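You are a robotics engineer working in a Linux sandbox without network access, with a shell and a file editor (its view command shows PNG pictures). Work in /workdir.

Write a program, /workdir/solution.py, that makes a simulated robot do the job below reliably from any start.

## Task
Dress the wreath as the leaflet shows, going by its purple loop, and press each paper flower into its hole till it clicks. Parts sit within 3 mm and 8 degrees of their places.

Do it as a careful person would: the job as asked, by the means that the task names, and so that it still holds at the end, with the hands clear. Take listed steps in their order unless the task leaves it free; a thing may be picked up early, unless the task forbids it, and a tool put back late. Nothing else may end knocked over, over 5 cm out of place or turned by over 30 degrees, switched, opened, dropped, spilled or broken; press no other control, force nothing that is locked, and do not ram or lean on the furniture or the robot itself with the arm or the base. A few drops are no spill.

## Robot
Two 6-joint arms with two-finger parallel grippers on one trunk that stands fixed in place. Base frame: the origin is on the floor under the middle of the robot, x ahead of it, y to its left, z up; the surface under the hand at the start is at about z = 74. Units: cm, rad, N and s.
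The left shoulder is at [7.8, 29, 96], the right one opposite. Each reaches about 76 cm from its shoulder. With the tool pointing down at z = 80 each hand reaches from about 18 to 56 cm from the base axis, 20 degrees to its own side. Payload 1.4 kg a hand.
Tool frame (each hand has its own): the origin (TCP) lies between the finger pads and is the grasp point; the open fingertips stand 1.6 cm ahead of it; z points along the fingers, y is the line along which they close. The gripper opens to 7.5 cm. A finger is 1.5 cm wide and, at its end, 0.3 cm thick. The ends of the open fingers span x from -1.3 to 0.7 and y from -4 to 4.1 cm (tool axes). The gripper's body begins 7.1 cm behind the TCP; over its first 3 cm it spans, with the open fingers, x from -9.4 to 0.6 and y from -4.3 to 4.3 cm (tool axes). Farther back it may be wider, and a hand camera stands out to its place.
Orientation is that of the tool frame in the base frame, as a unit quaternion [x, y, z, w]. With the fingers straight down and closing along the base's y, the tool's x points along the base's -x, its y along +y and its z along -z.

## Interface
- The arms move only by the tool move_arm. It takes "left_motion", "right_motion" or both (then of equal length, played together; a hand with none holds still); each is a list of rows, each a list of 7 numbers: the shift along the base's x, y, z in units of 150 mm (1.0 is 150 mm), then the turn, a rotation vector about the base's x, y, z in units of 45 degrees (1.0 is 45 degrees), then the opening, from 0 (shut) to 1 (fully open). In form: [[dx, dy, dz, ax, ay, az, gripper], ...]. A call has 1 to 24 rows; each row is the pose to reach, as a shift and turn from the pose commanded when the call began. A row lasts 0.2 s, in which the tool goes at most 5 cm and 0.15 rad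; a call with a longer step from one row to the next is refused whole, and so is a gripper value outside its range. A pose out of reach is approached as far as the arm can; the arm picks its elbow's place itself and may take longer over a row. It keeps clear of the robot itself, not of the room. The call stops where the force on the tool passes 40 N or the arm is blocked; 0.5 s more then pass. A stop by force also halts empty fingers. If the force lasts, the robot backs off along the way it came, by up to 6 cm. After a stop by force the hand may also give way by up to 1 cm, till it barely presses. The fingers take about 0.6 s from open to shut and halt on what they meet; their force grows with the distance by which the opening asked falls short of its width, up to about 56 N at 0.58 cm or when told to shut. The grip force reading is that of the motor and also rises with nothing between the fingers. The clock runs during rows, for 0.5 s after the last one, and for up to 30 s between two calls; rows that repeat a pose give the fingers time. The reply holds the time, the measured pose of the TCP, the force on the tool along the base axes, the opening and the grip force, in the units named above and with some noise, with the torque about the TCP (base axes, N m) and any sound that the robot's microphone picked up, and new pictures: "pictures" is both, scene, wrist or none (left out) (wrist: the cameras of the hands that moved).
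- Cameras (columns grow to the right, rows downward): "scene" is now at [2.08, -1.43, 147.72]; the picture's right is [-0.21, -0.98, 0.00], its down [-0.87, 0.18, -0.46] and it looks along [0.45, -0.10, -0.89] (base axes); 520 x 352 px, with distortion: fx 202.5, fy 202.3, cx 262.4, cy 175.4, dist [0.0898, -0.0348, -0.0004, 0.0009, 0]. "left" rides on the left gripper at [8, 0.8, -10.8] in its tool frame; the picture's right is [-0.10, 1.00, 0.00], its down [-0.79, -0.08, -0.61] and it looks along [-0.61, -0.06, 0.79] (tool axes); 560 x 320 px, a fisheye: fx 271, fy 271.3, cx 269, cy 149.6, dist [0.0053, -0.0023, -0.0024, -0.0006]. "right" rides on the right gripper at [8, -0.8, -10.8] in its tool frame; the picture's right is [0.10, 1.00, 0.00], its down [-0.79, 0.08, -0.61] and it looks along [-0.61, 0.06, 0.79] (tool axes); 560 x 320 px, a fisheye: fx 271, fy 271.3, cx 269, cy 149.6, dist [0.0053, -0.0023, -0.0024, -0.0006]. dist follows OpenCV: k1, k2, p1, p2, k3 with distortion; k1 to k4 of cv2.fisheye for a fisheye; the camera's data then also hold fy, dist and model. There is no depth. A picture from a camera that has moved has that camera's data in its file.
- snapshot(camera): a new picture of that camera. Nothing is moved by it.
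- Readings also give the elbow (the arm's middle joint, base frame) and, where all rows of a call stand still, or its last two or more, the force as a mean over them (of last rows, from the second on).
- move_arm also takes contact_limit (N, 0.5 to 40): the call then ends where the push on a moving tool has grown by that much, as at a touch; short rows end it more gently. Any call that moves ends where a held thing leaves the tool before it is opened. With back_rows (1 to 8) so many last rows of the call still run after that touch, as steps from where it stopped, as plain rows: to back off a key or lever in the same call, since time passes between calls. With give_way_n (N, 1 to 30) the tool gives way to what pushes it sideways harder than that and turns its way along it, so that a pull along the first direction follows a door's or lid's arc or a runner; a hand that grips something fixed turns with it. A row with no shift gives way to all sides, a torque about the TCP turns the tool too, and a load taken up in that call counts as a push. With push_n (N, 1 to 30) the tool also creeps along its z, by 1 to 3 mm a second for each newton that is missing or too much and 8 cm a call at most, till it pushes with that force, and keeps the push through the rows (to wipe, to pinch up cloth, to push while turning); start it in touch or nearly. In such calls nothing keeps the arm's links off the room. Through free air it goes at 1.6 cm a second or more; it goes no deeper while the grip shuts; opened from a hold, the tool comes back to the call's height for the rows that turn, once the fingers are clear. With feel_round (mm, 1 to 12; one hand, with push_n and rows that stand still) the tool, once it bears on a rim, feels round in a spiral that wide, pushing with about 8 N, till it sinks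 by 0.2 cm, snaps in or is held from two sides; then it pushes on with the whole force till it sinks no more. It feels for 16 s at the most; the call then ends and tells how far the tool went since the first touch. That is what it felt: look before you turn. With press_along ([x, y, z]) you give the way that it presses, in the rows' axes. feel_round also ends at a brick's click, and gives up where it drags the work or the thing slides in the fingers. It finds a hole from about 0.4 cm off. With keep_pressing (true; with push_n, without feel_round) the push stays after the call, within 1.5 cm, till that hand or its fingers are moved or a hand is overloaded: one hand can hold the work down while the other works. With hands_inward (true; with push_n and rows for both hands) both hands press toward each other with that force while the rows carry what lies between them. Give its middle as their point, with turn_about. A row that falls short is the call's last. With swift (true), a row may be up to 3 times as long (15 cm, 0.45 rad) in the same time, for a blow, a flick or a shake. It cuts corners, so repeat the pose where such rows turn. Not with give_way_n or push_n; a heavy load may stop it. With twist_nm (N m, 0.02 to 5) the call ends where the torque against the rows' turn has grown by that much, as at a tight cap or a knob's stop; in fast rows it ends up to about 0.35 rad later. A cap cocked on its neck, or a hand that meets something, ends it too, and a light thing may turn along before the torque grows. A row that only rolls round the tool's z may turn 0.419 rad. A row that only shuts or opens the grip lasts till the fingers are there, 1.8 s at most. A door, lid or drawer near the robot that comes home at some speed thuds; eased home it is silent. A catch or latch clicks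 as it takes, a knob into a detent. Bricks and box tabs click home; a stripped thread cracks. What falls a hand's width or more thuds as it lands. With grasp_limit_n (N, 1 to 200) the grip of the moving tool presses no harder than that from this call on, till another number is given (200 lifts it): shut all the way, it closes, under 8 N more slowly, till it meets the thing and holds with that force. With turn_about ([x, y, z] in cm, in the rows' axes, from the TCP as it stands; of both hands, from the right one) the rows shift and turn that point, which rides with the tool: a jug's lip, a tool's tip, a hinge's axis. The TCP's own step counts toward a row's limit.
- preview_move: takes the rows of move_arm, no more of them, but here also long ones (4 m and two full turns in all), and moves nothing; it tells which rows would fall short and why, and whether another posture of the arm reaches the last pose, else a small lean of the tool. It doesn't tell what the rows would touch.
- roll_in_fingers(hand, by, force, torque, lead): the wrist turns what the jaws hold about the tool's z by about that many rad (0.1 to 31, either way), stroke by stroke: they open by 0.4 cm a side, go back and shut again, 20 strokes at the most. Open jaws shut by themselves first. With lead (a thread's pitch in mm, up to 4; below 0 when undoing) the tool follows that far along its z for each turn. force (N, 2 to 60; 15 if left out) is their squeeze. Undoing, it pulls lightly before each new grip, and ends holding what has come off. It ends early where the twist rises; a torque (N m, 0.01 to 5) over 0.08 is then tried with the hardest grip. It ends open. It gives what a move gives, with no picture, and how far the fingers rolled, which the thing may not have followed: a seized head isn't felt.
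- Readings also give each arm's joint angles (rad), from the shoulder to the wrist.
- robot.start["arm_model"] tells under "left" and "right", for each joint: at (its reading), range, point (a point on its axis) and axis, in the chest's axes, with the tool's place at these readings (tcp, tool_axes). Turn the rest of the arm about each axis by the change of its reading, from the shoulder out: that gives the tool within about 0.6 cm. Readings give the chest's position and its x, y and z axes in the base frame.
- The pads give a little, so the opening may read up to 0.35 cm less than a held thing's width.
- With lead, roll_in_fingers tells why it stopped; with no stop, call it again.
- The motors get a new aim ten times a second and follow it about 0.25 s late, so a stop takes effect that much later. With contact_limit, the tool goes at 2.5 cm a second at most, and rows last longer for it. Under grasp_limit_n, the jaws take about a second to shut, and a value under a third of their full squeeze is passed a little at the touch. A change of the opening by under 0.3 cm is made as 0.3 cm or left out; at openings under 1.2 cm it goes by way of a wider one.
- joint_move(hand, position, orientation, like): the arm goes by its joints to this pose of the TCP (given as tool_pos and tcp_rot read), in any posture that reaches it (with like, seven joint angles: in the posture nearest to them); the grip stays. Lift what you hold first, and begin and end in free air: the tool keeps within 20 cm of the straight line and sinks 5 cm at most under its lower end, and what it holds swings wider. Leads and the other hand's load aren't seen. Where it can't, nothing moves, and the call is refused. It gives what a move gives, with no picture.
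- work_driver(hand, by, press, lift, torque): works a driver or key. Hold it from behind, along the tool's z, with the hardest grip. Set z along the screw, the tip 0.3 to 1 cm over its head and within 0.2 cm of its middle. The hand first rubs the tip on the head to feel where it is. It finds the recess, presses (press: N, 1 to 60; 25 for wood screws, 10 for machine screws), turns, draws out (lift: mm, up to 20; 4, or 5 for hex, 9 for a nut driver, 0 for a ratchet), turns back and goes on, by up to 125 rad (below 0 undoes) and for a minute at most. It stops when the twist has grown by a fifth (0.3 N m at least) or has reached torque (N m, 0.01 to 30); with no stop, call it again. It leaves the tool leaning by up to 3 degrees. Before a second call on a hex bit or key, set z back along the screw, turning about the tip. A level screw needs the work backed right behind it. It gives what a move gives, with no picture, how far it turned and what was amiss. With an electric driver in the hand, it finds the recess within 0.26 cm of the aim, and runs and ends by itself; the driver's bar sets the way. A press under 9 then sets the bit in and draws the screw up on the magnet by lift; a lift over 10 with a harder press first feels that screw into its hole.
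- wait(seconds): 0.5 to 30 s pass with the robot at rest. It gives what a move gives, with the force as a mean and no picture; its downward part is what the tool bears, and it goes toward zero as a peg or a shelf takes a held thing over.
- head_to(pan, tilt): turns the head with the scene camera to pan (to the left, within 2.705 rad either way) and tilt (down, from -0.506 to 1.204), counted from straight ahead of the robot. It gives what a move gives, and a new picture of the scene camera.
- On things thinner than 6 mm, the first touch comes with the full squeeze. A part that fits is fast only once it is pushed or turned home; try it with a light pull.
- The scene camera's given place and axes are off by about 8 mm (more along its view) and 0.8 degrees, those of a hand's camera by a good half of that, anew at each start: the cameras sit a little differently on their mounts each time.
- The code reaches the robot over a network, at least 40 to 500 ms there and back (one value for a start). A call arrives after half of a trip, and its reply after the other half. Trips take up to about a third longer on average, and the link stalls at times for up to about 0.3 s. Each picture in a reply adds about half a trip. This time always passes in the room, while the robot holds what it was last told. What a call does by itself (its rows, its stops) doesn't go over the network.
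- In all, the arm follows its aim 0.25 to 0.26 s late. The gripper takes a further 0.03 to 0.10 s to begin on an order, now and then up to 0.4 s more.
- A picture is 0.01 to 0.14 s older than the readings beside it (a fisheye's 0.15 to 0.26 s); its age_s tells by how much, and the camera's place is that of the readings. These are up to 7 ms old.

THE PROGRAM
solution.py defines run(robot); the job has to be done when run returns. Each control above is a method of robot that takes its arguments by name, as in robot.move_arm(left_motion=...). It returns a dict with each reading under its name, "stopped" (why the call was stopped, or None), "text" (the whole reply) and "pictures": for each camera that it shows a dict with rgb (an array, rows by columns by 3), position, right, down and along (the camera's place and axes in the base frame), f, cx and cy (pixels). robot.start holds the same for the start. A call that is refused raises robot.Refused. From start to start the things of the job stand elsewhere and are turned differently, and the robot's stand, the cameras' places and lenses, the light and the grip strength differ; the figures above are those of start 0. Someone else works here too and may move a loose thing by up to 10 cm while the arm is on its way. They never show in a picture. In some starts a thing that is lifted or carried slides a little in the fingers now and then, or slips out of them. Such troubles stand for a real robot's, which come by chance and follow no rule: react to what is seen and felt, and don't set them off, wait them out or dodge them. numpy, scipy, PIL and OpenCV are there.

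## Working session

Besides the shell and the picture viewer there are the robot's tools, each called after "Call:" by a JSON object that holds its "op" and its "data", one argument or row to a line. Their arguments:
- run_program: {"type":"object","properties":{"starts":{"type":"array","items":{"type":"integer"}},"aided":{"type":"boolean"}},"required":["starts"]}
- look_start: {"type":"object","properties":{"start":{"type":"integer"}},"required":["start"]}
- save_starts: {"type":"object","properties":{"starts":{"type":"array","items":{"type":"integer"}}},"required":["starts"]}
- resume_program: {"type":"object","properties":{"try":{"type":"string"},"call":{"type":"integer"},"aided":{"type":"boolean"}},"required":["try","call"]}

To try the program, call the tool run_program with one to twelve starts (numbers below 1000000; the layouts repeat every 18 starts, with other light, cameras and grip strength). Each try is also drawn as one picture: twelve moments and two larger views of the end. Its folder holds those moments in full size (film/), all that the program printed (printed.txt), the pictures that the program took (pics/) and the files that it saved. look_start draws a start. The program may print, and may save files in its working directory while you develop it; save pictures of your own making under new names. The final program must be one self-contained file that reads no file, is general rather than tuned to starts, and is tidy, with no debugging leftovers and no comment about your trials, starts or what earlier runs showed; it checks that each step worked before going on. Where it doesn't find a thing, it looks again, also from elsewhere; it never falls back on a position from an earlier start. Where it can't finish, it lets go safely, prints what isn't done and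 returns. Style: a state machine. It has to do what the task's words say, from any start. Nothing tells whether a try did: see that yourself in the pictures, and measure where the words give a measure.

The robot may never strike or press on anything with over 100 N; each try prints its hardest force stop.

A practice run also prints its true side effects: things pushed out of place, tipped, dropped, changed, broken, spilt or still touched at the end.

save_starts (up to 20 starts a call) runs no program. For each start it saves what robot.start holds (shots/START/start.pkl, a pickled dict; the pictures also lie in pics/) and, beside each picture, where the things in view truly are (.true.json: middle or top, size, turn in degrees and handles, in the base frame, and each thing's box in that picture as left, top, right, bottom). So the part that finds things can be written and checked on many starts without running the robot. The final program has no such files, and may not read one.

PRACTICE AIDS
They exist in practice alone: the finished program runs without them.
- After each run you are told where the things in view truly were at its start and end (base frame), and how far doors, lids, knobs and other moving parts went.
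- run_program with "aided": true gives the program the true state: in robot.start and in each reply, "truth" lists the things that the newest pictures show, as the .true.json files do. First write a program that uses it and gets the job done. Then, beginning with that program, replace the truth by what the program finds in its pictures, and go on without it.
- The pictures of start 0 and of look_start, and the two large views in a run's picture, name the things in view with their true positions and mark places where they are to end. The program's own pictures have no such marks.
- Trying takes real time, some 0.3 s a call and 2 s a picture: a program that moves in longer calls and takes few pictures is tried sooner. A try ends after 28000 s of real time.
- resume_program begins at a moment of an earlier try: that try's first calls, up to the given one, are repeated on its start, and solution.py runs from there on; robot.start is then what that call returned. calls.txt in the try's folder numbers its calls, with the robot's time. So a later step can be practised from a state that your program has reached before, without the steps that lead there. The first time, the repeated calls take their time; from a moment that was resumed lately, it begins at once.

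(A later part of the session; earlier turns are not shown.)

```bash
cd /workdir && cat src/p4_wreath.py src/p5_flowers.py
```

```text
# ---------------------------------------------------------------- wreath and calibration

PITCH = 2 * np.pi / HOLES


def hole_places(ring):
    """The holes, clockwise from the loop, of a ring given as x, y and the loop's bearing."""
    a = ring[2] - PITCH * (np.arange(HOLES) + 0.5)
    return np.c_[ring[0] + RING_RADIUS * np.cos(a), ring[1] + RING_RADIUS * np.sin(a), np.full(HOLES, RING_TOP)]


def number_eyelets(view, loop):
    """Pixels and numbers of the eyelets in a view of most of the ring, wherever that lies."""
    pixels = find_eyelets(view)
    if len(pixels) < 7:
        return None
    P = view.on_level(pixels, RING_TOP)[:, :2]
    trios = P[np.array(list(itertools.combinations(range(len(P)), 3)))]
    chords = trios[:, 1:] - trios[:, :1]
    centres = trios[:, 0] + apply(np.linalg.pinv(chords), (chords ** 2).sum(-1) / 2)
    radii = norm(centres - trios[:, 0])
    misses = np.abs(norm(P - centres[:, None]) - radii[:, None])
    best = np.argmin(np.minimum(misses, 0.7).sum(1) + 99 * (np.abs(radii / RING_RADIUS - 1) > 0.2))
    near = misses[best] < 0.9
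    pixels, steps = pixels[near], (loop - bearing(P[near] - centres[best])) / PITCH - 0.5
    phase = np.angle(np.exp(2j * np.pi * steps).sum()) / (2 * np.pi)
    numbers = np.round(steps - phase).astype(int) % HOLES
    ring = np.r_[centres[best], loop - phase * PITCH]
    while len(numbers) >= 7:
        holes = hole_places(ring)[numbers] - view.position
        fit = least_squares(lambda x: (view.pixels((holes - x[:3]) @ turn(x[3:]) @ view.axes) - pixels).ravel(),
                            np.zeros(6), loss="soft_l1", f_scale=0.5)
        errors = norm(fit.fun.reshape(-1, 2))
        if errors.max() < 0.8:
            return pixels, numbers, ring
        pixels, numbers = np.delete(pixels, errors.argmax(), 0), np.delete(numbers, errors.argmax())
    return None


def find_fingertips(views):
    """Pixels of the two open fingertips: what stays grey while the background changes."""
    arm, view, zoom = views[0].arm, views[0], 4
    place, axes = arm.mount
    stack = np.array([v.rgb for v in views], np.float32)
    warmth = np.median((stack.max(-1) - stack[..., 2]) / (stack.max(-1) + 10), 0)
    tips = []
    for tip in FINGERTIPS:
        guess = view.pixels((tip - place) @ axes)
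        back = unit(view.pixels((tip - [0, 0, 1.5] - place) @ axes) - guess)
        x, y = (guess - 36).astype(int)
        crop = cv2.resize(warmth[y:y + 90, x:x + 72], None, fx=zoom, fy=zoom, interpolation=cv2.INTER_CUBIC)
        _, labels, stats, _ = cv2.connectedComponentsWithStats((crop < np.percentile(crop, [5, 60]).mean()).astype(np.uint8))
        finger = (np.argwhere(labels == 1 + stats[1:, 4].argmax())[:, ::-1] - 1.5) / zoom + [x, y]
        depth = finger @ back
        end = np.sort(depth)[8]
        middle = finger[depth < end + 4].mean(0)
        tips.append(middle + back * (end - middle @ back))
    return np.array(tips)


def fit_arm(arm, sights, tips=None):
    """Fit an arm's errors to sights of the ring: (view, pixels, numbers, ring as first seen).

    The ring may have been moved once between two of them. Gives its last pose and the misfit in pixels."""
    count = len(arm.SPREAD)
    usual = arm.chain.inverse(np.array([32.0, 20.0 * arm.sense, 92.0]), stance(0.0, 0.0))

    def misses(x, moved_at):
        errors, out = x[:count] * arm.SPREAD, []
        for i, (view, pixels, numbers, _) in enumerate(sights):
            position, axes = arm.camera(view.angles, view.heading, errors)
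            ring = x[count:count + 3] + (x[count + 3:] if i < moved_at else 0)
            miss = view.pixels((hole_places(ring)[numbers] - position) @ axes) - pixels
            out.append((miss - 0.8 * miss.mean(0)).ravel() / 0.3)
        if tips is not None:
            place, axes = arm.camera_mount(errors)
            out.append((sights[0][0].pixels((FINGERTIPS - place) @ axes) - tips).ravel() / 1.5)
        out.append((arm.pose(usual, 0.0, errors)[0] - arm.chain.forward(usual)[0]) / 0.6)  # the readings' own claim
        return np.concatenate(out + [x[:count], x[count + 3:] * [0.1, 0.1, 10]])

    def fit(moved_at):
        start = np.r_[arm.errors / arm.SPREAD, sights[-1][3], 0, 0, 0]
        return least_squares(misses, start, args=(moved_at,), max_nfev=15)

    best = fit(0)
    if np.mean(best.fun ** 2) > 1.5:
        best = min([best] + [fit(i) for i in range(1, len(sights))], key=lambda f: f.cost + 30 * f.x[-3:].any())
    arm.errors = best.x[:count] * arm.SPREAD
    return best.x[count:count + 3], np.sqrt(np.mean(best.fun ** 2))


# ---------------------------------------------------------------- flowers

def direction(tilt, azimuth):
    return np.stack([np.sin(tilt) * np.cos(azimuth), np.sin(tilt) * np.sin(azimuth), np.cos(tilt)], -1)


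def lathe(profile, tip, axis, count=16):
    """Points on the circles of a profile, for one pose or an array of them."""
    side = unit(np.cross(axis, [0.8, 0.6, 0.1]))[..., None, :]
    height, angle = grid(np.arange(len(profile)), np.arange(count) * 2 * np.pi / count)
    spokes = np.cos(angle)[:, None] * side + np.sin(angle)[:, None] * np.cross(axis[..., None, :], side)
    return tip[..., None, :] + profile[height, :1] * axis[..., None, :] + profile[height, 1:] * spokes


class Glimpse:
    """The part of a view that shows one flower."""

    SPOTS = np.stack(grid(*[np.linspace(-3.2, 3.2, 33)] * 2), -1)  # cm, across the line of sight
    NORMALS = rot(2, np.arange(32) * np.pi / 16)[:, :2, 0].T

    def __init__(self, view, colour, guess, reaches=(3.2, 2.8, 2.6, 2.6, 2.6)):
        self.kind, self.eye = KINDS[colour], view.position
        self.range = norm(guess - self.eye)
        tint = view.tints[colour] * view.clear
        for reach in reaches:
            self.ray = unit(guess - self.eye)
            self.across = np.linalg.svd(self.ray[None])[2][1:]
            pixels = view.project(guess + self.SPOTS @ self.across)
            bloom = sample(tint, pixels) ** 3 * (norm(self.SPOTS) < reach)
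            guess = guess + bloom @ self.SPOTS @ self.across / (bloom.sum() + 0.1)
        self.clear = sample(view.clear, pixels)
        self.seen = np.array([sample(view.tints[name], pixels) for name in (colour, "calyx")]) * self.clear
        self.good = 30 < bloom.sum() < 500 and self.clear[norm(self.SPOTS) < 2].mean() > 0.8

    def cover(self, points):
        """The silhouette of the points' convex hull."""
        flat = self.range * ((points - self.eye) @ self.across.T) / ((points - self.eye) @ self.ray)[..., None]
        outside = (self.SPOTS @ self.NORMALS - (flat @ self.NORMALS).max(-2, keepdims=True)).max(-1)
        return 0.5 - 0.5 * np.tanh(outside / 0.2)

    def draw(self, waist, axis):
        """Where bloom and calyx would show, for flowers in these poses."""
        tip = waist - self.kind.waist * axis
        bloom, calyx = (self.cover(lathe(profile, tip, axis)) for profile in (self.kind.bloom, CALYX_PROFILE))
        below = 0.5 + 0.5 * np.tanh(axis @ self.ray / 0.1)[..., None]
        return np.stack([bloom * (1 - calyx * below), calyx * (1 - bloom * (1 - below))], -2) * self.clear


def fit_flower(glimpses, guess):
    """The waist and axis that explain the glimpses best, how far the last one is off, and how much of the drawing is seen."""
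    across = np.vstack([g.across for g in glimpses])
    sights = np.concatenate([g.across @ g.eye for g in glimpses])
    waist = np.linalg.solve(across.T @ across + 0.003 * np.eye(3), sights @ across + 0.003 * guess)
    slips = sights - across @ waist  # each view may be a little off
    seen = np.array([g.seen for g in glimpses])

    def draw(waist, axis, slips):
        return np.stack([g.draw(waist + slip @ g.across, axis) for g, slip in zip(glimpses, slips.reshape(-1, 2))], -3)

    def misses(x):
        return np.r_[(draw(x[:3], unit(x[3:6]), x[6:]) - seen).ravel(), (x[:3] - guess) / 3, 10 * (norm(x[3:6]) - 1), x[6:] / 0.15]

    count = np.arange(150)
    axes = direction(np.arccos(1 - count / 74.5), 2.4 * count)
    costs = ((draw(waist, axes, slips) - seen) ** 2).sum((1, 2, 3))
    first = axes[costs.argmin()]
    second = axes[np.argmin(costs + 1e6 * (axes @ first > 0.8))]
    fits = [least_squares(misses, np.r_[waist, axis, slips], max_nfev=12, ftol=1e-3) for axis in (first, second)]
    x = min(fits, key=lambda fit: fit.cost).x
    drawn = draw(x[:3], unit(x[3:6]), x[6:])
    return x[:3], unit(x[3:6]), x[-2:] @ across[-2:], (drawn * seen).sum() / (drawn ** 2).sum()


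def outline(pixels, spacing=1.0):
    """Evenly spaced points round a convex hull, with their outward normals."""
    hull = cv2.convexHull(pixels.astype(np.float32))[:, 0]
    hull = np.vstack([hull, hull[:1]])
    run = np.r_[0, np.cumsum(norm(np.diff(hull, axis=0)))]
    at = np.arange(0, run[-1], spacing)
    points = np.c_[np.interp(at, run, hull[:, 0]), np.interp(at, run, hull[:, 1])]
    along = unit(np.roll(points, -1, 0) - np.roll(points, 1, 0))
    return points, along[:, ::-1] * [1, -1]


def landmarks(view, tip, axis):
    """Pixels of a peg's tip and of the point of its collar's rim that is nearest to the camera."""
    toward = view.position - tip
    rim = tip + COLLAR_PROFILE[0] @ [axis, unit(toward - (toward @ axis) * axis)]
    return view.project(np.array([tip, rim]))


def locate_peg(view, tip, axis, reach=8):
    """The landmarks of a peg near where it is expected, from the edges of collar and peg, and their strength."""
    r, g, b = cv2.split(cv2.GaussianBlur(view.rgb, (0, 0), 0.6))
    image = np.dstack([np.sqrt(r + g + b) / 5, 10 * (g - r) / (g + r + 20)])
    end, rim = landmarks(view, tip, axis)
    up = unit(rim - end)

    def edges(profile):
        points, normals = outline(view.project(lathe(profile, tip, axis)))
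        lower = normals @ up < 0.3
        return points[lower], normals[lower]

    def steps(points, normals):
        return sample(image, points + normals) - sample(image, points - normals)

    points, normals = edges(COLLAR_PROFILE)
    shifts = np.stack(grid(*[np.arange(-reach, reach + 0.1, 0.5)] * 2), -1)
    shift = shifts[np.argmax(np.tanh(steps(points + shifts[:, None], normals)[..., 0]).mean(1))]
    points, normals = edges(PEG_PROFILE)
    share = np.clip((rim - points) @ up / (norm(rim - end) - 3), 0, 1)[:, None]
    across, swing, along = grid(np.arange(-1.5, 1.6, 0.5), np.arange(-3, 3.1, 0.25), np.arange(-7, 5.1, 0.25))
    side = up[::-1] * [1, -1]
    moved = points + shift + (across[:, None, None] + swing[:, None, None] * share) * side + along[:, None, None] * share * up
    strength = np.tanh(norm(steps(moved, normals))).mean(1)
    best = np.argmax(strength - 0.01 * across ** 2 - 0.002 * swing ** 2 - 0.0005 * along ** 2)
    return np.array([end + (across[best] + swing[best]) * side + along[best] * up, rim]) + shift, strength[best]
```

```bash
cd /workdir && cat src/p6_survey.py src/p7_world.py
```

```text
# ---------------------------------------------------------------- the table, as seen from above

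STEP = 0.25
PLAN = np.stack(np.meshgrid(np.arange(10, 100, STEP), np.arange(-90, 90, STEP), indexing="ij"), -1)


def from_above(view, image, z):
    """An image of the view, laid flat at this height."""
    return sample(image, view.project(lifted(PLAN, z)))


def on_plan(image, xy):
    return sample(image, (xy - PLAN[0, 0])[..., ::-1] / STEP)


def blur(image, cm):
    return cv2.GaussianBlur(image, (0, 0), cm / STEP)


def disc(cm):
    return cv2.getStructuringElement(cv2.MORPH_ELLIPSE, (int(cm / STEP) | 1,) * 2)


def opened(mask, cm):
    """What is left of a mask without its parts narrower than this."""
    return cv2.morphologyEx(mask.astype(np.uint8), cv2.MORPH_OPEN, disc(cm))


def patches(mask):
    """The connected parts of a mask, largest first."""
    _, labels, stats, _ = cv2.connectedComponentsWithStats(mask.astype(np.uint8))
    return (labels == 1 + i for i in np.argsort(-stats[1:, 4]))


def peaks(image, level, reach):
    """Indices of an image's local maxima over a level, highest first."""
    found = np.argwhere((image > level) & (image >= cv2.dilate(image, disc(2 * reach))))
    return found[np.argsort(-image[tuple(found.T)])]


def find_ring(view, last=None):
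    """The wreath's x, y and the bearing of its loop."""
    wood = view.tints["wood"]
    cover = blur(from_above(view, 1 - wood + view.tints["green"], RING_TOP), 0.5)
    band, bare = circle([8.5, 10.8, 13], 24), circle([3, 6, 17.5], 24)
    centre, cost = search(lambda x: (on_plan(cover, x[:, None] + bare) - on_plan(cover, x[:, None] + band)).mean(1),
                          [20, -50], [75, 50])
    radius = norm(PLAN - centre)
    purple = blur(from_above(view, view.tints["purple"], RING_TOP - 0.7), 1.0) * (np.abs(radius - 16.5) < 3)
    if cost > -0.5 or (purple.max() < 0.1 and last is None):
        return None
    if purple.max() < 0.1:
        return np.r_[centre, last[2]]
    near = norm(PLAN - PLAN[tuple(peaks(purple, 0, 1)[0])]) < 4
    return np.r_[centre, bearing(purple[near] @ (PLAN[near] - centre))]


def read_leaflet(view, ring):
    """The colours that the leaflet shows, clockwise from its loop, or None."""
    up, y = np.meshgrid(np.arange(42, -6, -STEP), np.arange(60, -60, -STEP), indexing="ij")
    pixels = view.project(np.dstack([ring[0] + 25 + 0.35 * up, ring[1] + y, TABLE_Z + 0.94 * up]))
    r, g, b = cv2.split(blur(sample(view.rgb, pixels), 0.25) + 1)
    shares = {colour: blur(sample(view.tints[colour], pixels), 0.5) for colour in KINDS}
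    leaves = cv2.morphologyEx(((g > r) & (g > 1.2 * b)).astype(np.uint8), cv2.MORPH_CLOSE, disc(4))
    for patch in itertools.islice(patches(leaves), 3):
        inside = cv2.fillConvexPoly(np.zeros(up.shape, np.float32), cv2.convexHull(np.argwhere(patch.T)), 1)
        discs = [spot[::-1] for colour in KINDS if colour != "white"
                 for spot in peaks(blur(shares[colour] * inside, 0.5), 0.3, 1.2)]
        if len(discs) < 8:
            continue
        centre, size, angle = cv2.fitEllipse(np.array(discs, np.float32))
        frame = rot(2, np.radians(angle))[:2, :2]
        shape = frame @ np.diag(size) @ frame.T / 2
        around = circle([1.3, 1.45, 1.6], 120)
        purple = sample(blur(np.minimum(r, b) / g, 0.8), centre + around @ shape).reshape(3, -1).sum(0)
        loop = bearing(around[purple.argmax()])
        steps = (bearing((discs - np.array(centre)) @ np.linalg.inv(shape)) - loop) / PITCH - 0.5
        phase = np.exp(2j * np.pi * steps).mean()
        angles = loop + PITCH * (np.arange(HOLES) + 0.5 + np.angle(phase) / (2 * np.pi))
        spots = centre + np.c_[np.cos(angles), np.sin(angles)] @ shape
        read = np.array([sample(share, spots) for share in shares.values()])
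        if phase.real > 0.4 and read.max(0).min() > 0.4:
            return [list(KINDS)[i] for i in read.argmax(0)]
    return None


def find_furnishings(view, ring):
    """Masks of the table's top and of the tall things at its back, and boxes round these.

    A box is x, y, yaw, half length, half width and top."""
    wood = from_above(view, view.tints["wood"] * (view.rgb.sum(-1) > 130), TABLE_Z) > 0.8
    wreath = norm(PLAN - ring[:2]) < 18
    top = next(patch for patch in patches(opened(wood | wreath, 3)) if patch[wreath].any())
    table = cv2.fillConvexPoly(np.zeros(top.shape, np.uint8), cv2.convexHull(np.argwhere(top.T)), 1)
    things = cv2.morphologyEx((~wood & ~wreath).astype(np.uint8), cv2.MORPH_CLOSE, disc(1.5)) * table
    tall, boxes = np.zeros_like(table), []
    for width, height in ((15, 34), (5.3, 10)):
        for patch in patches(opened(things > tall, width)):
            if PLAN[patch][:, 0].max() > ring[0] + 35:
                centre, size, angle = cv2.minAreaRect(PLAN[patch].astype(np.float32))
                boxes.append([*centre, np.radians(angle), size[0] / 2, size[1] / 2, TABLE_Z + height])
                tall |= cv2.dilate(patch.astype(np.uint8), disc(width / 2)) & things
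    return table, tall, np.array(boxes).reshape(-1, 6)


BOARD_HOLES = BOARD_PITCH * np.stack(grid([-1.5, -0.5, 0.5, 1.5], [-0.5, 0.5]), -1)


def board_marks(view):
    """Two maps at the boards' height: the redder wood that they are made of, and dark dots."""
    r, g, b = cv2.split(blur(from_above(view, view.rgb, BOARD_TOP), 0.2) + 5)
    wood = from_above(view, view.tints["wood"] * view.clear, BOARD_TOP) > 0.9
    wood = cv2.erode(wood.astype(np.float32), disc(1))
    red = np.log(r / g) - 0.45 * np.log(g / b)
    red = np.clip((red - blur(red * wood, 8) / (blur(wood, 8) + 1e-3)) / 0.05, -1, 1) * wood
    light = np.log(r + g + b)
    around = np.min([np.roll(light, shift, (0, 1)) for shift in circle([0.8 / STEP], 8).round().astype(int)], 0)
    return blur(red, 0.3), blur(np.clip((around - light) / 0.15, 0, 1) * (blur(wood, 1) > 0.5), 0.25)


def sharpen_board(dots, board):
    """A board's pose, drawn to the holes that show."""
    def cost(x):
        return 0.01 * norm((x - board) * [1, 1, 30]) ** 2 - on_plan(dots, placed(x, BOARD_HOLES)).sum(1)

    return search(cost, board - [2, 2, 0.1], board + [2, 2, 0.1], 3000)[0]


def find_boards(view, table):
    red, dots = board_marks(view)
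    near_dots, boards = blur(cv2.dilate(dots, disc(1.5)), 0.5), []
    inner = np.stack(grid(np.linspace(-12.5, 12.5, 9), [-5, 0, 5]), -1)
    outer = np.vstack([np.stack(grid(np.linspace(-12, 12, 9), [-7, 7]), -1), np.stack(grid([-15.5, 15], [-4, 0, 4]), -1)])

    def cost(x):
        taken = sum(9 * (norm(x[:, :2] - board[:2]) < 24) for board in boards)
        return taken + sum(weight * on_plan(image, placed(x, points)).mean(1) for weight, image, points in
                           ((1, red, outer), (-1, red * table, inner), (-3, near_dots * table, BOARD_HOLES)))

    for _ in range(2):
        board, value = search(cost, [20, -60, -1.6], [70, 60, 1.6], 30000)
        if value < -0.6:
            boards.append(sharpen_board(dots, board))
    return boards


def find_blooms(view, allowed):
    """Strength, colour and place of every spot that looks like a bloom."""
    z, found = TABLE_Z + 2.8, []
    points = lifted(PLAN, z)
    sights = points + (view.position - points) * min(1, (PLATE_TOP - z) / (view.position[2] - z))
    clear = from_above(view, view.clear, z) * (body_distance(sights) > 0.4)
    fringe = blur(from_above(view, view.tints["purple"] + view.tints["blue"], z), 1.5)  # these mix with wood to grey
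    for colour in KINDS:
        tint = (from_above(view, view.tints[colour], z) * clear).astype(np.float32)
        spot = blur(tint, 1.0) - (2.0 * blur(tint, 3.0) + fringe if colour == "white" else 0.6 * blur(tint, 3.0))
        found += [(spot[i, j], colour, lifted(PLAN[i, j], z)) for i, j in peaks(spot, 0.15, 2.2) if allowed[i, j]]
    return sorted(found, key=lambda bloom: -bloom[0])


# ---------------------------------------------------------------- what is known of the table

@dataclass(eq=False)
class Flower:
    """A flower on the table, or in the tool's frame while it is held."""

    colour: str
    waist: np.ndarray  # the middle of its widest ring
    axis: np.ndarray = None  # from peg to bloom; None till a hand's camera has seen it
    tries: int = 0

    @property
    def kind(self):
        return KINDS[self.colour]

    @property
    def tip(self):
        return self.waist - self.kind.waist * self.axis

    def moved(self, x):
        """This flower, shifted and turned about its waist by six numbers."""
        return Flower(self.colour, self.waist + x[:3], turn(x[3:]) @ self.axis, self.tries)

    def distance(self, points):
        kind, d = self.kind, points - self.waist
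        if self.axis is None:
            return norm(d) - kind.width / 2 - 0.4
        along = d @ self.axis
        out = norm(d - along[..., None] * self.axis)
        return np.minimum(beyond(out - kind.width / 2 + 0.8, np.abs(along - 0.25) - 0.2) - 0.8,
                          beyond(out - 0.6, np.abs(along + kind.waist / 2) - kind.waist / 2))


def beyond(*past):
    """Distance from a block, given how far a point lies past each of its bounds."""
    past = np.stack(past, -1)
    return norm(np.maximum(past, 0)) + np.minimum(past.max(-1), 0)


def box_distance(box, points):
    q = np.abs((points[..., :2] - box[:2]) @ rot(2, box[2])[:2, :2]) - box[3:5]
    return beyond(q[..., 0], q[..., 1], points[..., 2] - box[5])


def body_distance(points):
    """Distance from the plate that carries the arms, and from their shoulders."""
    x, y, z = points[..., 0], np.abs(points[..., 1]), points[..., 2]
    return np.minimum(beyond(x - 16.3, y - 42, z - PLATE_TOP), beyond(np.hypot(x - 6, y - 30) - 6, z - 102))


def resting_height(kind, tilt):
    """Height of a flower's waist over a level on which it rests at this tilt."""
    out, along = kind.width / 2 * np.abs(np.sin(tilt)), np.cos(tilt)
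    return np.max([kind.waist * along, out, 0.85 * out - (kind.height - kind.waist) * along], 0)


class World:
    """Where the wreath, the flowers and the other things are."""

    def __init__(self):
        self.ring = self.pattern = self.table = self.allowed = None
        self.boxes, self.boards, self.flowers, self.decoys = [], [], [], []
        self.seated = set()

    @property
    def holes(self):
        return hole_places(self.ring)

    def free_holes(self, colour):
        return [k for k in range(HOLES) if self.pattern[k] == colour and k not in self.seated]

    def in_hole(self, k):
        return Flower(self.pattern[k], self.holes[k] + (KINDS[self.pattern[k]].waist - PEG) * UP, UP)

    def missing(self):
        return HOLES - len(self.seated) - len(self.flowers)

    def ground(self, xy):
        """Height of the table or of the board under these points."""
        level = np.full(xy.shape[:-1], TABLE_Z)
        for board in self.boards:
            level[box_distance(np.r_[board, BOARD_HALF, 1], lifted(xy, 0)) < 0] = BOARD_TOP
        return level

    def distance(self, points):
        """Distance from the nearest thing on the table, exact up to a few cm."""
        gap = points[..., 2] - TABLE_Z
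        for box in self.boxes:
            gap = np.minimum(gap, box_distance(box, points) - 1)
        low = points[..., 2] < TABLE_Z + 10
        points, least = points[low], gap[low]
        ring = beyond(np.abs(norm(points[:, :2] - self.ring[:2]) - 11.5) - 4, points[:, 2] - RING_TOP - 0.1)
        loop = np.r_[placed(self.ring, np.array([[16.5, 0]]))[0], self.ring[2], 2, 2, RING_TOP - 0.4]
        for box in [loop] + [np.r_[board, BOARD_HALF, BOARD_TOP] for board in self.boards]:
            least = np.minimum(least, box_distance(box, points))
        for flower in self.flowers + [self.in_hole(k) for k in self.seated]:
            near = (np.abs(points[:, 0] - flower.waist[0]) < 8) & (np.abs(points[:, 1] - flower.waist[1]) < 8)
            least[near] = np.minimum(least[near], flower.distance(points[near]))
        gap[low] = np.minimum(least, ring)
        return gap

    def settle(self, flower, ray):
        """Draw a flower, as fitted along this line of sight, to the nearest pose in which it can rest."""
        kind, tilt = flower.kind, np.arccos(flower.axis[2])
        rest = min((0, kind.lying, kind.sideways, np.pi), key=lambda rest: abs(rest - tilt))
        level = RING_TOP if norm((self.holes - flower.waist)[:, :2]).min() < 1 else self.ground(flower.waist[None, :2])[0]
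        height = level + resting_height(kind, rest) - PEG * (rest == 0 and level > TABLE_Z) - flower.waist[2]
        if abs(rest - tilt) < 0.3:
            flower.axis = direction(rest, bearing(flower.axis))
            flower.waist = flower.waist + ray * 0.6 * height / ray[2] * (abs(height) < 0.9)

    def note_furnishings(self, view):
        table, tall, self.boxes = find_furnishings(view, self.ring)
        self.table = STEP * cv2.distanceTransform(table, cv2.DIST_L2, 3)
        front = np.roll(table, -int(8 / STEP), 0) * (PLAN[..., 0] < self.ring[0])  # the robot may hide the front edge
        self.allowed = cv2.erode(table | front, disc(3)) > cv2.dilate(tall, disc(2))

    def note_blooms(self, view):
        """Bring the loose flowers up to date. Those that the scene camera misses give way to new ones."""
        seated = [self.in_hole(k) for k in self.seated]
        ranks = {flower: 9 if view.arm else 0.2 for flower in self.flowers}
        unseen = list(self.flowers)
        for strength, colour, place in find_blooms(view, self.allowed):
            def offset(flower):
                return norm(view.on_level(view.project(flower.waist), place[2]) - place) + 9 * (flower.colour != colour)

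            if (any(offset(flower) < 2 for flower in seated) or sum(norm((decoy - place)[:2]) < 2 for decoy in self.decoys) > 1
                    or (view.arm and norm(place - view.position) > 40)):
                continue
            flower = min(unseen, key=offset, default=None)
            if flower and offset(flower) < 3:
                unseen.remove(flower)
                if offset(flower) > 1.5:
                    flower.axis = None
            else:
                flower = Flower(colour, place)
            if flower.axis is None:
                flower.waist = place
            ranks[flower] = max(ranks.get(flower, 0), strength)
        ranked = sorted(ranks, key=ranks.get, reverse=True)
        self.flowers = [flower for colour in KINDS
                        for flower in [f for f in ranked if f.colour == colour][:len(self.free_holes(colour))]]

    def note_boards(self, view):
        dots = board_marks(view)[1]
        self.boards = [sharpen_board(dots, board) for board in self.boards]

    def note_eyelets(self, view, k):
        """Fit the ring to the eyelets in a close view. Gives the place of one hole, or None if the ring is elsewhere."""
        seen = view.on_level(find_eyelets(view), RING_TOP)
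        seen = seen[norm(seen - view.position) < 32]
        free = np.array([j for j in range(HOLES) if j not in self.seated])
        numbers = free[norm(seen[:, None] - self.holes[free]).argmin(1)]
        near = norm(seen - self.holes[numbers]) < 2
        if near.sum() <= (~near).sum():
            return None
        seen, numbers, before = seen[near], numbers[near], self.ring
        self.ring = least_squares(lambda x: np.r_[(hole_places(x)[numbers] - seen).ravel() / 0.2, (x - before) * [1, 1, 15]],
                                  before, loss="soft_l1").x
        offsets = seen - self.holes[numbers]
        weights = (norm(offsets) < 0.6) / (1 + norm(seen - self.holes[k]) ** 2) + 1e-6
        return self.holes[k] + weights @ offsets / weights.sum()


def see_hold(view, hold):
    """The held flower as the hand's camera shows it."""
    p, R = view.arm.pose()
    glimpse = Glimpse(view, hold.colour, p + R @ hold.waist, reaches=[0])
    hold = hold.moved(np.r_[0, -hold.waist[1], 0, 0, 0, 0])

    def misses(x):
        flower = hold.moved(x)
        return np.r_[(glimpse.draw(p + R @ flower.waist, R @ flower.axis) - glimpse.seen).ravel(), x * [7, 50, 7, 10, 36, 10]]

    hold = hold.moved(least_squares(misses, np.zeros(6), max_nfev=15, ftol=1e-3).x)
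    return see_peg(view, hold, clarity=0.45) or hold


def see_peg(view, hold, clarity=0.3):
    """The held flower, turned and shifted so that its peg lies where it shows. None if it does not show clearly."""
    p, R = view.arm.pose()
    seen, strength = locate_peg(view, p + R @ hold.tip, R @ hold.axis)

    def misses(x):
        flower = hold.moved(x)
        off = landmarks(view, p + R @ flower.tip, R @ flower.axis) - seen
        return np.r_[off[0] / 0.1, off[1] / 0.6, x / [0.06, 0.06, 0.06, 0.08, 0.08, 0.08]]

    return hold.moved(least_squares(misses, np.zeros(6)).x) if strength > clarity else None


def see_contact(view, hold, hole):
    """Where the held flower's tip appears on the ring, from the eyelet's middle, and whether it is out of sight."""
    p, R = view.arm.pose()
    tip, axis = p + R @ hold.tip, R @ hold.axis
    beside = np.ones(view.rgb.shape[:2], np.float32)
    for profile in (PEG_PROFILE + [-0.05, 0.06], np.vstack([PEG_PROFILE[2:] + [0, 0.06], COLLAR_PROFILE]), CALYX_PROFILE):
        cv2.fillConvexPoly(beside, cv2.convexHull(view.project(lathe(profile, tip, axis)).round().astype(np.int32)), 0)
    patch = np.stack(np.meshgrid(*[np.linspace(-1.25, 1.25, 101)] * 3, indexing="ij"), -1)[:, :, 50]
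    pixels, radius = view.project(hole + patch), norm(patch)
    red, beside = sample(view.rgb[..., 0], pixels), sample(beside, pixels)
    brass = np.clip((red / np.median(red[beside > 0.5]) - 1.2) / 0.6, 0, 1)
    fit = cv2.filter2D((brass - 0.4) * beside, -1, (np.abs(radius - 0.52) < 0.15).astype(np.float32), borderType=cv2.BORDER_CONSTANT)
    middle = patch[radius < 0.6][fit[radius < 0.6].argmax()]
    rim = (np.abs(norm(patch - middle) - 0.52) < 0.08) & (beside > 0.5)
    bright = np.median(sample(view.rgb[..., 1], pixels)[rim]) if rim.any() else np.inf
    end = view.project(tip + np.linspace(0.1, 0.35, 6)[:, None] * axis)
    gone = (sample(view.tints["green"], end) > 0.5) | (sample(view.rgb[..., 1], end) > 0.8 * bright)
    return view.on_level(view.project(tip), RING_TOP) - hole - middle, gone.mean() > 0.4
```

```bash
cd /workdir && cat src/p8_plan.py
```

```text
# ---------------------------------------------------------------- planning

# The hand as balls. A finger's rows are x, z and radius; the palm's are x, y, z and radius.
FINGER = np.array([[0.5, 1.4, 0.2], [-0.3, 1.4, 0.2], [0.45, 0, 0.35], [-1.3, 0, 0.35], [0.3, -1.5, 0.55], [-1.2, -1.5, 0.55],
                   [-2.7, -1.5, 0.55], [0.1, -3.2, 0.75], [-2.1, -3.2, 0.75], [-4.1, -3.2, 0.75], [0, -5.5, 0.9],
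                   [-3, -5.5, 0.9], [-6.2, -5.5, 0.9]])
PALM = np.array([[x, y, -8.5, 1.8] for x in (-0.8, -4.4, -7.8) for y in (-3, 3)] + [[-4.4, 0, -16.6, 4], [3.5, 0, -12, 1.3]])

# Costs have no unit: a comfortable pose costs about 1.
HOPELESS = 16
DETOUR = 6  # laying a flower down to take it anew
SLANTS = np.radians(np.arange(20, 57, 6))  # angles between the fingers and a flower's axis at which its peg shows
HOVER = 5.5

Grasp = namedtuple("Grasp", "p R opening cost numbers")


def balls(arm, a, p, R, opening):
    """Centres and radii of balls that fill the hand and the wrist."""
    parts = np.vstack([np.c_[FINGER[:, 0], side * FINGER[:, 2], FINGER[:, 1:]] for side in (1, -1)]
                      + [PALM, [8.7, 0.8 * arm.sense, -11.7, 2.3]])
    sides = np.r_[np.repeat([1, -1], len(FINGER)), np.zeros(len(PALM) + 1)]
    local = parts[:, :3] + np.asarray(opening)[..., None, None] / 2 * np.outer(sides, [0, 1, 0])
    pitch_joint, wrist = np.moveaxis(arm.chain.joints(a)[..., 1:, :], -2, 0)
    motor = wrist - 5.5 * (rot(2, a[..., 0]) @ rot(1, a[..., 1:4].sum(-1)))[..., 0]
    centres = np.concatenate([p[..., None, :] + local @ np.swapaxes(R, -1, -2), np.stack([motor, pitch_joint], -2)], -2)
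    return centres, np.r_[parts[:, 3], 3.2, 4]


def pinch(gap, scale=0.35):
    """The cost of passing this close."""
    return np.exp(-np.maximum(gap, 0) / scale) + 2 * np.maximum(-gap, 0) / scale


def joint_cost(arm, a):
    room = np.minimum(a - arm.chain.limits[:, 0], arm.chain.limits[:, 1] - a) / [0.15, 0.15, 0.4, 0.15, 0.15, 0.15]
    return 3 * (np.clip(1 - room, 0, 1) ** 2).sum(-1) + HOPELESS * (room.min(-1) < 0.05) + np.maximum(-room, 0).sum(-1)


def body_cost(arm, a, opening, margin=0.0):
    """The robot keeps clear of itself by its own readings, so these count here."""
    centres, radii = balls(arm, a, *arm.chain.forward(a), opening)
    return 4 * pinch((body_distance(centres) - radii).min(-1) - margin - 0.6, 0.5)


def pose_cost(world, arm, p, R, opening, margin=0.0):
    """How hard these poses are to reach, and how close to other things they bring the hand."""
    a = arm.solve(p, R)
    cost = joint_cost(arm, a) + 2 * norm(arm.pose(a)[0] - p)
    for failed in arm.failures:
        cost += 4 * np.exp(-norm(a - failed) ** 2 / 0.1)
    near = cost < 2 * HOPELESS
    a, opening = a[near], np.broadcast_to(opening, cost.shape)[near]
    centres, radii = balls(arm, a, p[near], R[near], opening)
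    cost[near] += 0.7 * pinch(world.distance(centres) - radii - margin).sum(-1) + body_cost(arm, a, opening, margin)
    return np.where(near, cost, cost + HOPELESS)


def sight_cost(world, target, eye, reaches, width):
    """What stands between a camera and what it is to see."""
    points = target[..., None, :] + np.array(reaches)[:, None] * unit(eye - target)[..., None, :]
    return pinch(np.minimum(world.distance(points), body_distance(points)) - width).max(-1)


def plan_route(world, arm, goal, hold):
    """Angles on the way to a goal: straight through joint space, bowed where that would come too close."""
    def path(bow, t):
        return arm.angles + t[:, None] * (goal - arm.angles) + (4 * t * (1 - t))[:, None] * bow[..., None, :]

    def cost(bow):
        a = path(bow, np.linspace(0.04, 0.96, 14))
        p, R = arm.pose(a)
        centres, radii = balls(arm, a, p, R, arm.opening)
        gaps = (np.min([centres[..., 2] - TABLE_Z - 6] + [box_distance(box, centres) - 2 for box in world.boxes], 0) - radii).min(-1)
        total = joint_cost(arm, a) + body_cost(arm, a, arm.opening, 1.0)
        if hold:
            tip = p + R @ hold.tip
            gaps = np.minimum(gaps, tip[..., 2] - TABLE_Z - 6)
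            total += 0.3 * pinch(on_plan(world.table, tip[..., :2]) - 3, 2) + 0.1 * np.maximum(tip[..., 2] - TABLE_Z - 10, 0)
        return (total + 4 * pinch(gaps, 0.6)).mean(-1) + 2 * norm(bow)

    bow = np.zeros((1, 6))
    if cost(bow)[0] > 0.3:
        bow = np.vstack([bow, search(cost, [-0.3, -0.6, -0.6, -0.6, -0.5, -0.5], [0.3, 0.3, 0.6, 0.6, 0.5, 0.5], 300)[0]])
    bow = bow[cost(bow).argmin()]
    return path(bow, np.array([0.15, 0.35, 0.6, 0.85]) if bow.any() else np.zeros(0))


VIEW_BOUNDS = np.array([[-0.7, -0.9, -2, -0.35, -0.35, 14], [1.3, 0.9, 2, 0.35, -0.05, 40]])


def viewing(arm, target, x):
    """Tool poses and lines of sight for rows of pitch, swing, roll, the target's place in the picture and its range."""
    R = rot(2, bearing(target - arm.chain.base)) @ rot(1, np.pi - x[..., 0]) @ rot(0, x[..., 1]) @ rot(2, x[..., 2])
    place, axes = arm.camera_mount()
    ray = apply(R @ axes, unit(lifted(x[..., 3:5], 1)))
    return target - x[..., 5:] * ray - R @ place, R, ray


def view_cost(world, arm, p, R):
    return pose_cost(world, arm, p, R, arm.FULL_OPENING, 1.5) + pinch((p + 1.6 * R[..., 2])[..., 2] - TABLE_Z - 8)


def plan_view(world, arm, target, distance, other_ray=None):
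    """Angles for a look at a place: from above, or across an earlier line of sight."""
    def cost(x):
        p, R, ray = viewing(arm, target, x)
        aim = 3 * (1 + ray[:, 2]) if other_ray is None else 6 * (ray @ other_ray - 0.65) ** 2 + 6 * (ray[:, 2] + 0.75) ** 2
        return (view_cost(world, arm, p, R) + aim + ((x[:, 5] - distance) / 10) ** 2
                + sight_cost(world, target, target - ray, [5, 7, 10], 1.5) + 0.15 * norm(arm.solve(p, R) - arm.angles))

    return arm.solve(*viewing(arm, target, search(cost, *VIEW_BOUNDS)[0])[:2])


def plan_calibration(world, arm, count=7):
    """Angles for looks at the whole ring, as unlike each other as can be."""
    low, high = VIEW_BOUNDS * [0.8, 0.7, 0.8, 0.4, 1, 0] + [[0, 0, 0, 0, 0.08, 23], [0, 0, 0, 0, -0.15, 36]]
    p, R, ray = viewing(arm, lifted(world.ring[:2], RING_TOP), RANDOM.uniform(low, high, (4000, 6)))
    a = arm.solve(p, R)[(view_cost(world, arm, p, R) < 0.4) & (ray[:, 2] < -0.6) & (p[:, 2] > TABLE_Z + 11)]
    chosen = [a[norm(a - a.mean(0)).argmin()]]
    while len(chosen) < count:
        chosen.append(a[norm((a[:, None] - np.array(chosen)) * [2, 2, 2, 1, 1, 0.7]).min(1).argmax()])
    return sorted(chosen, key=lambda angles: angles[5])


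def holding(hold, heading, tilt=0.0):
    """Tool axes that tilt the held flower toward a heading, about the closing line."""
    side = unit([0, 1, 0] - hold.axis[1] * hold.axis)
    return rot(2, heading) @ rot(1, tilt) @ np.array([np.cross(side, hold.axis), side, hold.axis])


def plan_insertion(world, arm, hold):
    """The cost, the hole and the heading of the best way to set this flower into the wreath."""
    free = world.free_holes(hold.colour)
    numbers, heading = grid(free, np.radians(np.arange(0, 360, 4)))
    hole, R = world.holes[numbers], holding(hold, heading)
    p, opening = hole - PEG * UP - R @ hold.tip, hold.kind.width + 0.8
    above = arm.solve(p + (HOVER + PEG) * UP, R)
    sight = arm.camera_mount()[0] - hold.tip
    cost = (pose_cost(world, arm, p, R, opening) + 0.5 * joint_cost(arm, above) + 0.2 * (above[:, 4] ** 2 + above[:, 5] ** 2)
            + 0.7 * sight_cost(world, hole, hole + R @ sight, [3, 4, 5, 6.5], 0.3)
            + 0.5 * ((np.arccos(unit(sight) @ hold.axis) - 0.98) / 0.1) ** 2 + (hold.axis[1] / 0.3) ** 2)
    other = next(other for other in arm.link.arms.values() if other is not arm)
    best = np.argmin(cost - 0.15 * np.maximum(norm(hole - other.chain.base) - 45, 0))  # leave it the holes that suit it
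    return cost[best], numbers[best], heading[best]


def insertion_costs(world, arm, colour):
    """What setting a flower of this colour would cost, for each of the SLANTS."""
    holds = (Flower(colour, np.array([0, 0, 0.6]), direction(np.pi - slant, np.pi)) for slant in SLANTS)
    return np.array([plan_insertion(world, arm, hold)[0] for hold in holds])


def slant_of(axis):
    """The angle from the fingers to a held flower's peg, positive toward the camera."""
    return np.arctan2(-axis[..., 0], -axis[..., 2])


def detour_cost(outlook, kind, slant):
    """The cost of going on by way of the table: from most grips a flower can be laid on its peg, else on its side."""
    def laying(tilt):
        return np.minimum(np.abs(slant - tilt - 0.1), np.abs(slant + tilt - 0.1)) ** 2 / 0.3

    best = min(costs.min() for costs in outlook.values())
    return best + DETOUR + np.minimum(laying(kind.lying + 0.2), DETOUR / 2 + laying(kind.sideways))


def withdrawn(p, R):
    """Where the hand waits before it goes down to a pose."""
    return p + 6.3 * unit(UP - R[..., 2])


def plan_grasp(world, arm, flower, outlook, near=None):
    """The best grasp, with what follows it. Its numbers are heading, lean, side tilt, opening, offset and depth."""
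    def pose(x):
        R = rot(2, x[..., 0]) @ rot(0, x[..., 2]) @ rot(1, np.pi - x[..., 1])
        return flower.waist - apply(R[..., 1:], x[..., 4:]), R

    def cost(x):
        p, R = pose(x)
        axis = flower.axis @ R
        slant, above = slant_of(axis), arm.solve(withdrawn(p, R), R)
        rest = np.minimum(np.interp(slant, SLANTS, outlook[arm], 99, 99) + 99 * (np.abs(axis[:, 1]) > 0.4),
                          detour_cost(outlook, flower.kind, slant))
        return (pose_cost(world, arm, p, R, x[:, 3]) + 0.5 * (joint_cost(arm, above) + body_cost(arm, above, x[:, 3])) + rest
                + 6 * np.tanh(2 * axis[:, 1] ** 2) + 2 * x[:, 4] ** 2 + 3 * (x[:, 5] - 0.6) ** 2 + 2 * x[:, 2] ** 2)

    radial = bearing(flower.waist - arm.chain.base)
    low = np.array([radial - 2.5, -0.75, -0.4, flower.kind.width + 0.5, -0.6, 0.3])
    high = np.array([radial + 2.5, 1.05, 0.4, arm.FULL_OPENING, 0.6, 1.3])
    if near:
        reach = np.array([0.25, 0.15, 0.15, 2, 1, 1])
        low, high = np.maximum(low, near.numbers - reach), np.minimum(high, near.numbers + reach)
    x, value = search(cost, low, high, 600 if near else 5000)
    return Grasp(*pose(x), x[3], value, x)


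def plan_lay_down(world, arm, hold, outlook):
    """The cost and the pose of laying the held flower where it can be taken in a better grip."""
    kind = hold.kind

    def pose(x):
        R = holding(hold, x[..., 2], x[..., 3])
        level = world.ground(x[..., :2])
        waist = lifted(x[..., :2], level + resting_height(kind, x[..., 3]))
        p = waist - R @ hold.waist
        lowest = p[..., 2] + 1.6 * R[..., 2, 2] - 0.7 * np.abs(R[..., 2, 0]) - 3 * np.abs(R[..., 2, 1])
        return p + np.maximum(level + 0.3 - lowest, 0.1)[..., None] * UP, R, level

    def cost(x):
        p, R, level = pose(x)
        on_peg = np.abs(x[:, 3]) < 1.45
        tilt = np.where(on_peg, kind.lying, kind.sideways)
        waist = lifted(x[:, :2], level + resting_height(kind, tilt))
        around = lifted(x[:, None, :2] + circle([0.1, 3.6], 8), level[:, None] + 1.5)
        uneven = np.abs(world.distance(around) - 1.5).sum(1) + pinch(on_plan(world.table, x[:, :2]) - 5, 1.5) * 3
        slant = np.where(on_peg, x[:, 4], kind.sideways - 0.3)
        again = stance(x[:, 2] + np.pi * (x[:, 3] < 0), slant - tilt)
        rest = np.min([pose_cost(world, taker, waist - 0.8 * again[..., 2], again, kind.width + 2)
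                       + np.where(on_peg, np.interp(slant, SLANTS, costs), DETOUR + costs.min())
                       for taker, costs in outlook.items()], 0)
        return (pose_cost(world, arm, p, R, kind.width + 1.2) + 0.5 * joint_cost(arm, arm.solve(p + 6 * UP, R)) + rest + uneven
                + ((np.abs(x[:, 3]) - tilt) / 0.2) ** 2 + 0.015 * norm(p - arm.pose()[0]))

    x0, y0 = arm.chain.base[:2]
    slant, found = slant_of(hold.axis), []
    for sign in (1, -1):
        tilts = np.clip(np.sort(sign * (slant - np.array([-0.7, 0.9]))), 0.6, 2.2)
        if np.ptp(tilts) > 0.05:
            tilts = np.sort(sign * tilts)
            found.append(search(cost, [20, y0 - 55, -np.pi, tilts[0], SLANTS[0]], [x0 + 58, y0 + 55, np.pi, tilts[1], SLANTS[-1]], 12000))
    x, value = min(found, key=lambda result: result[1])
    return value, *pose(x)[:2]
```

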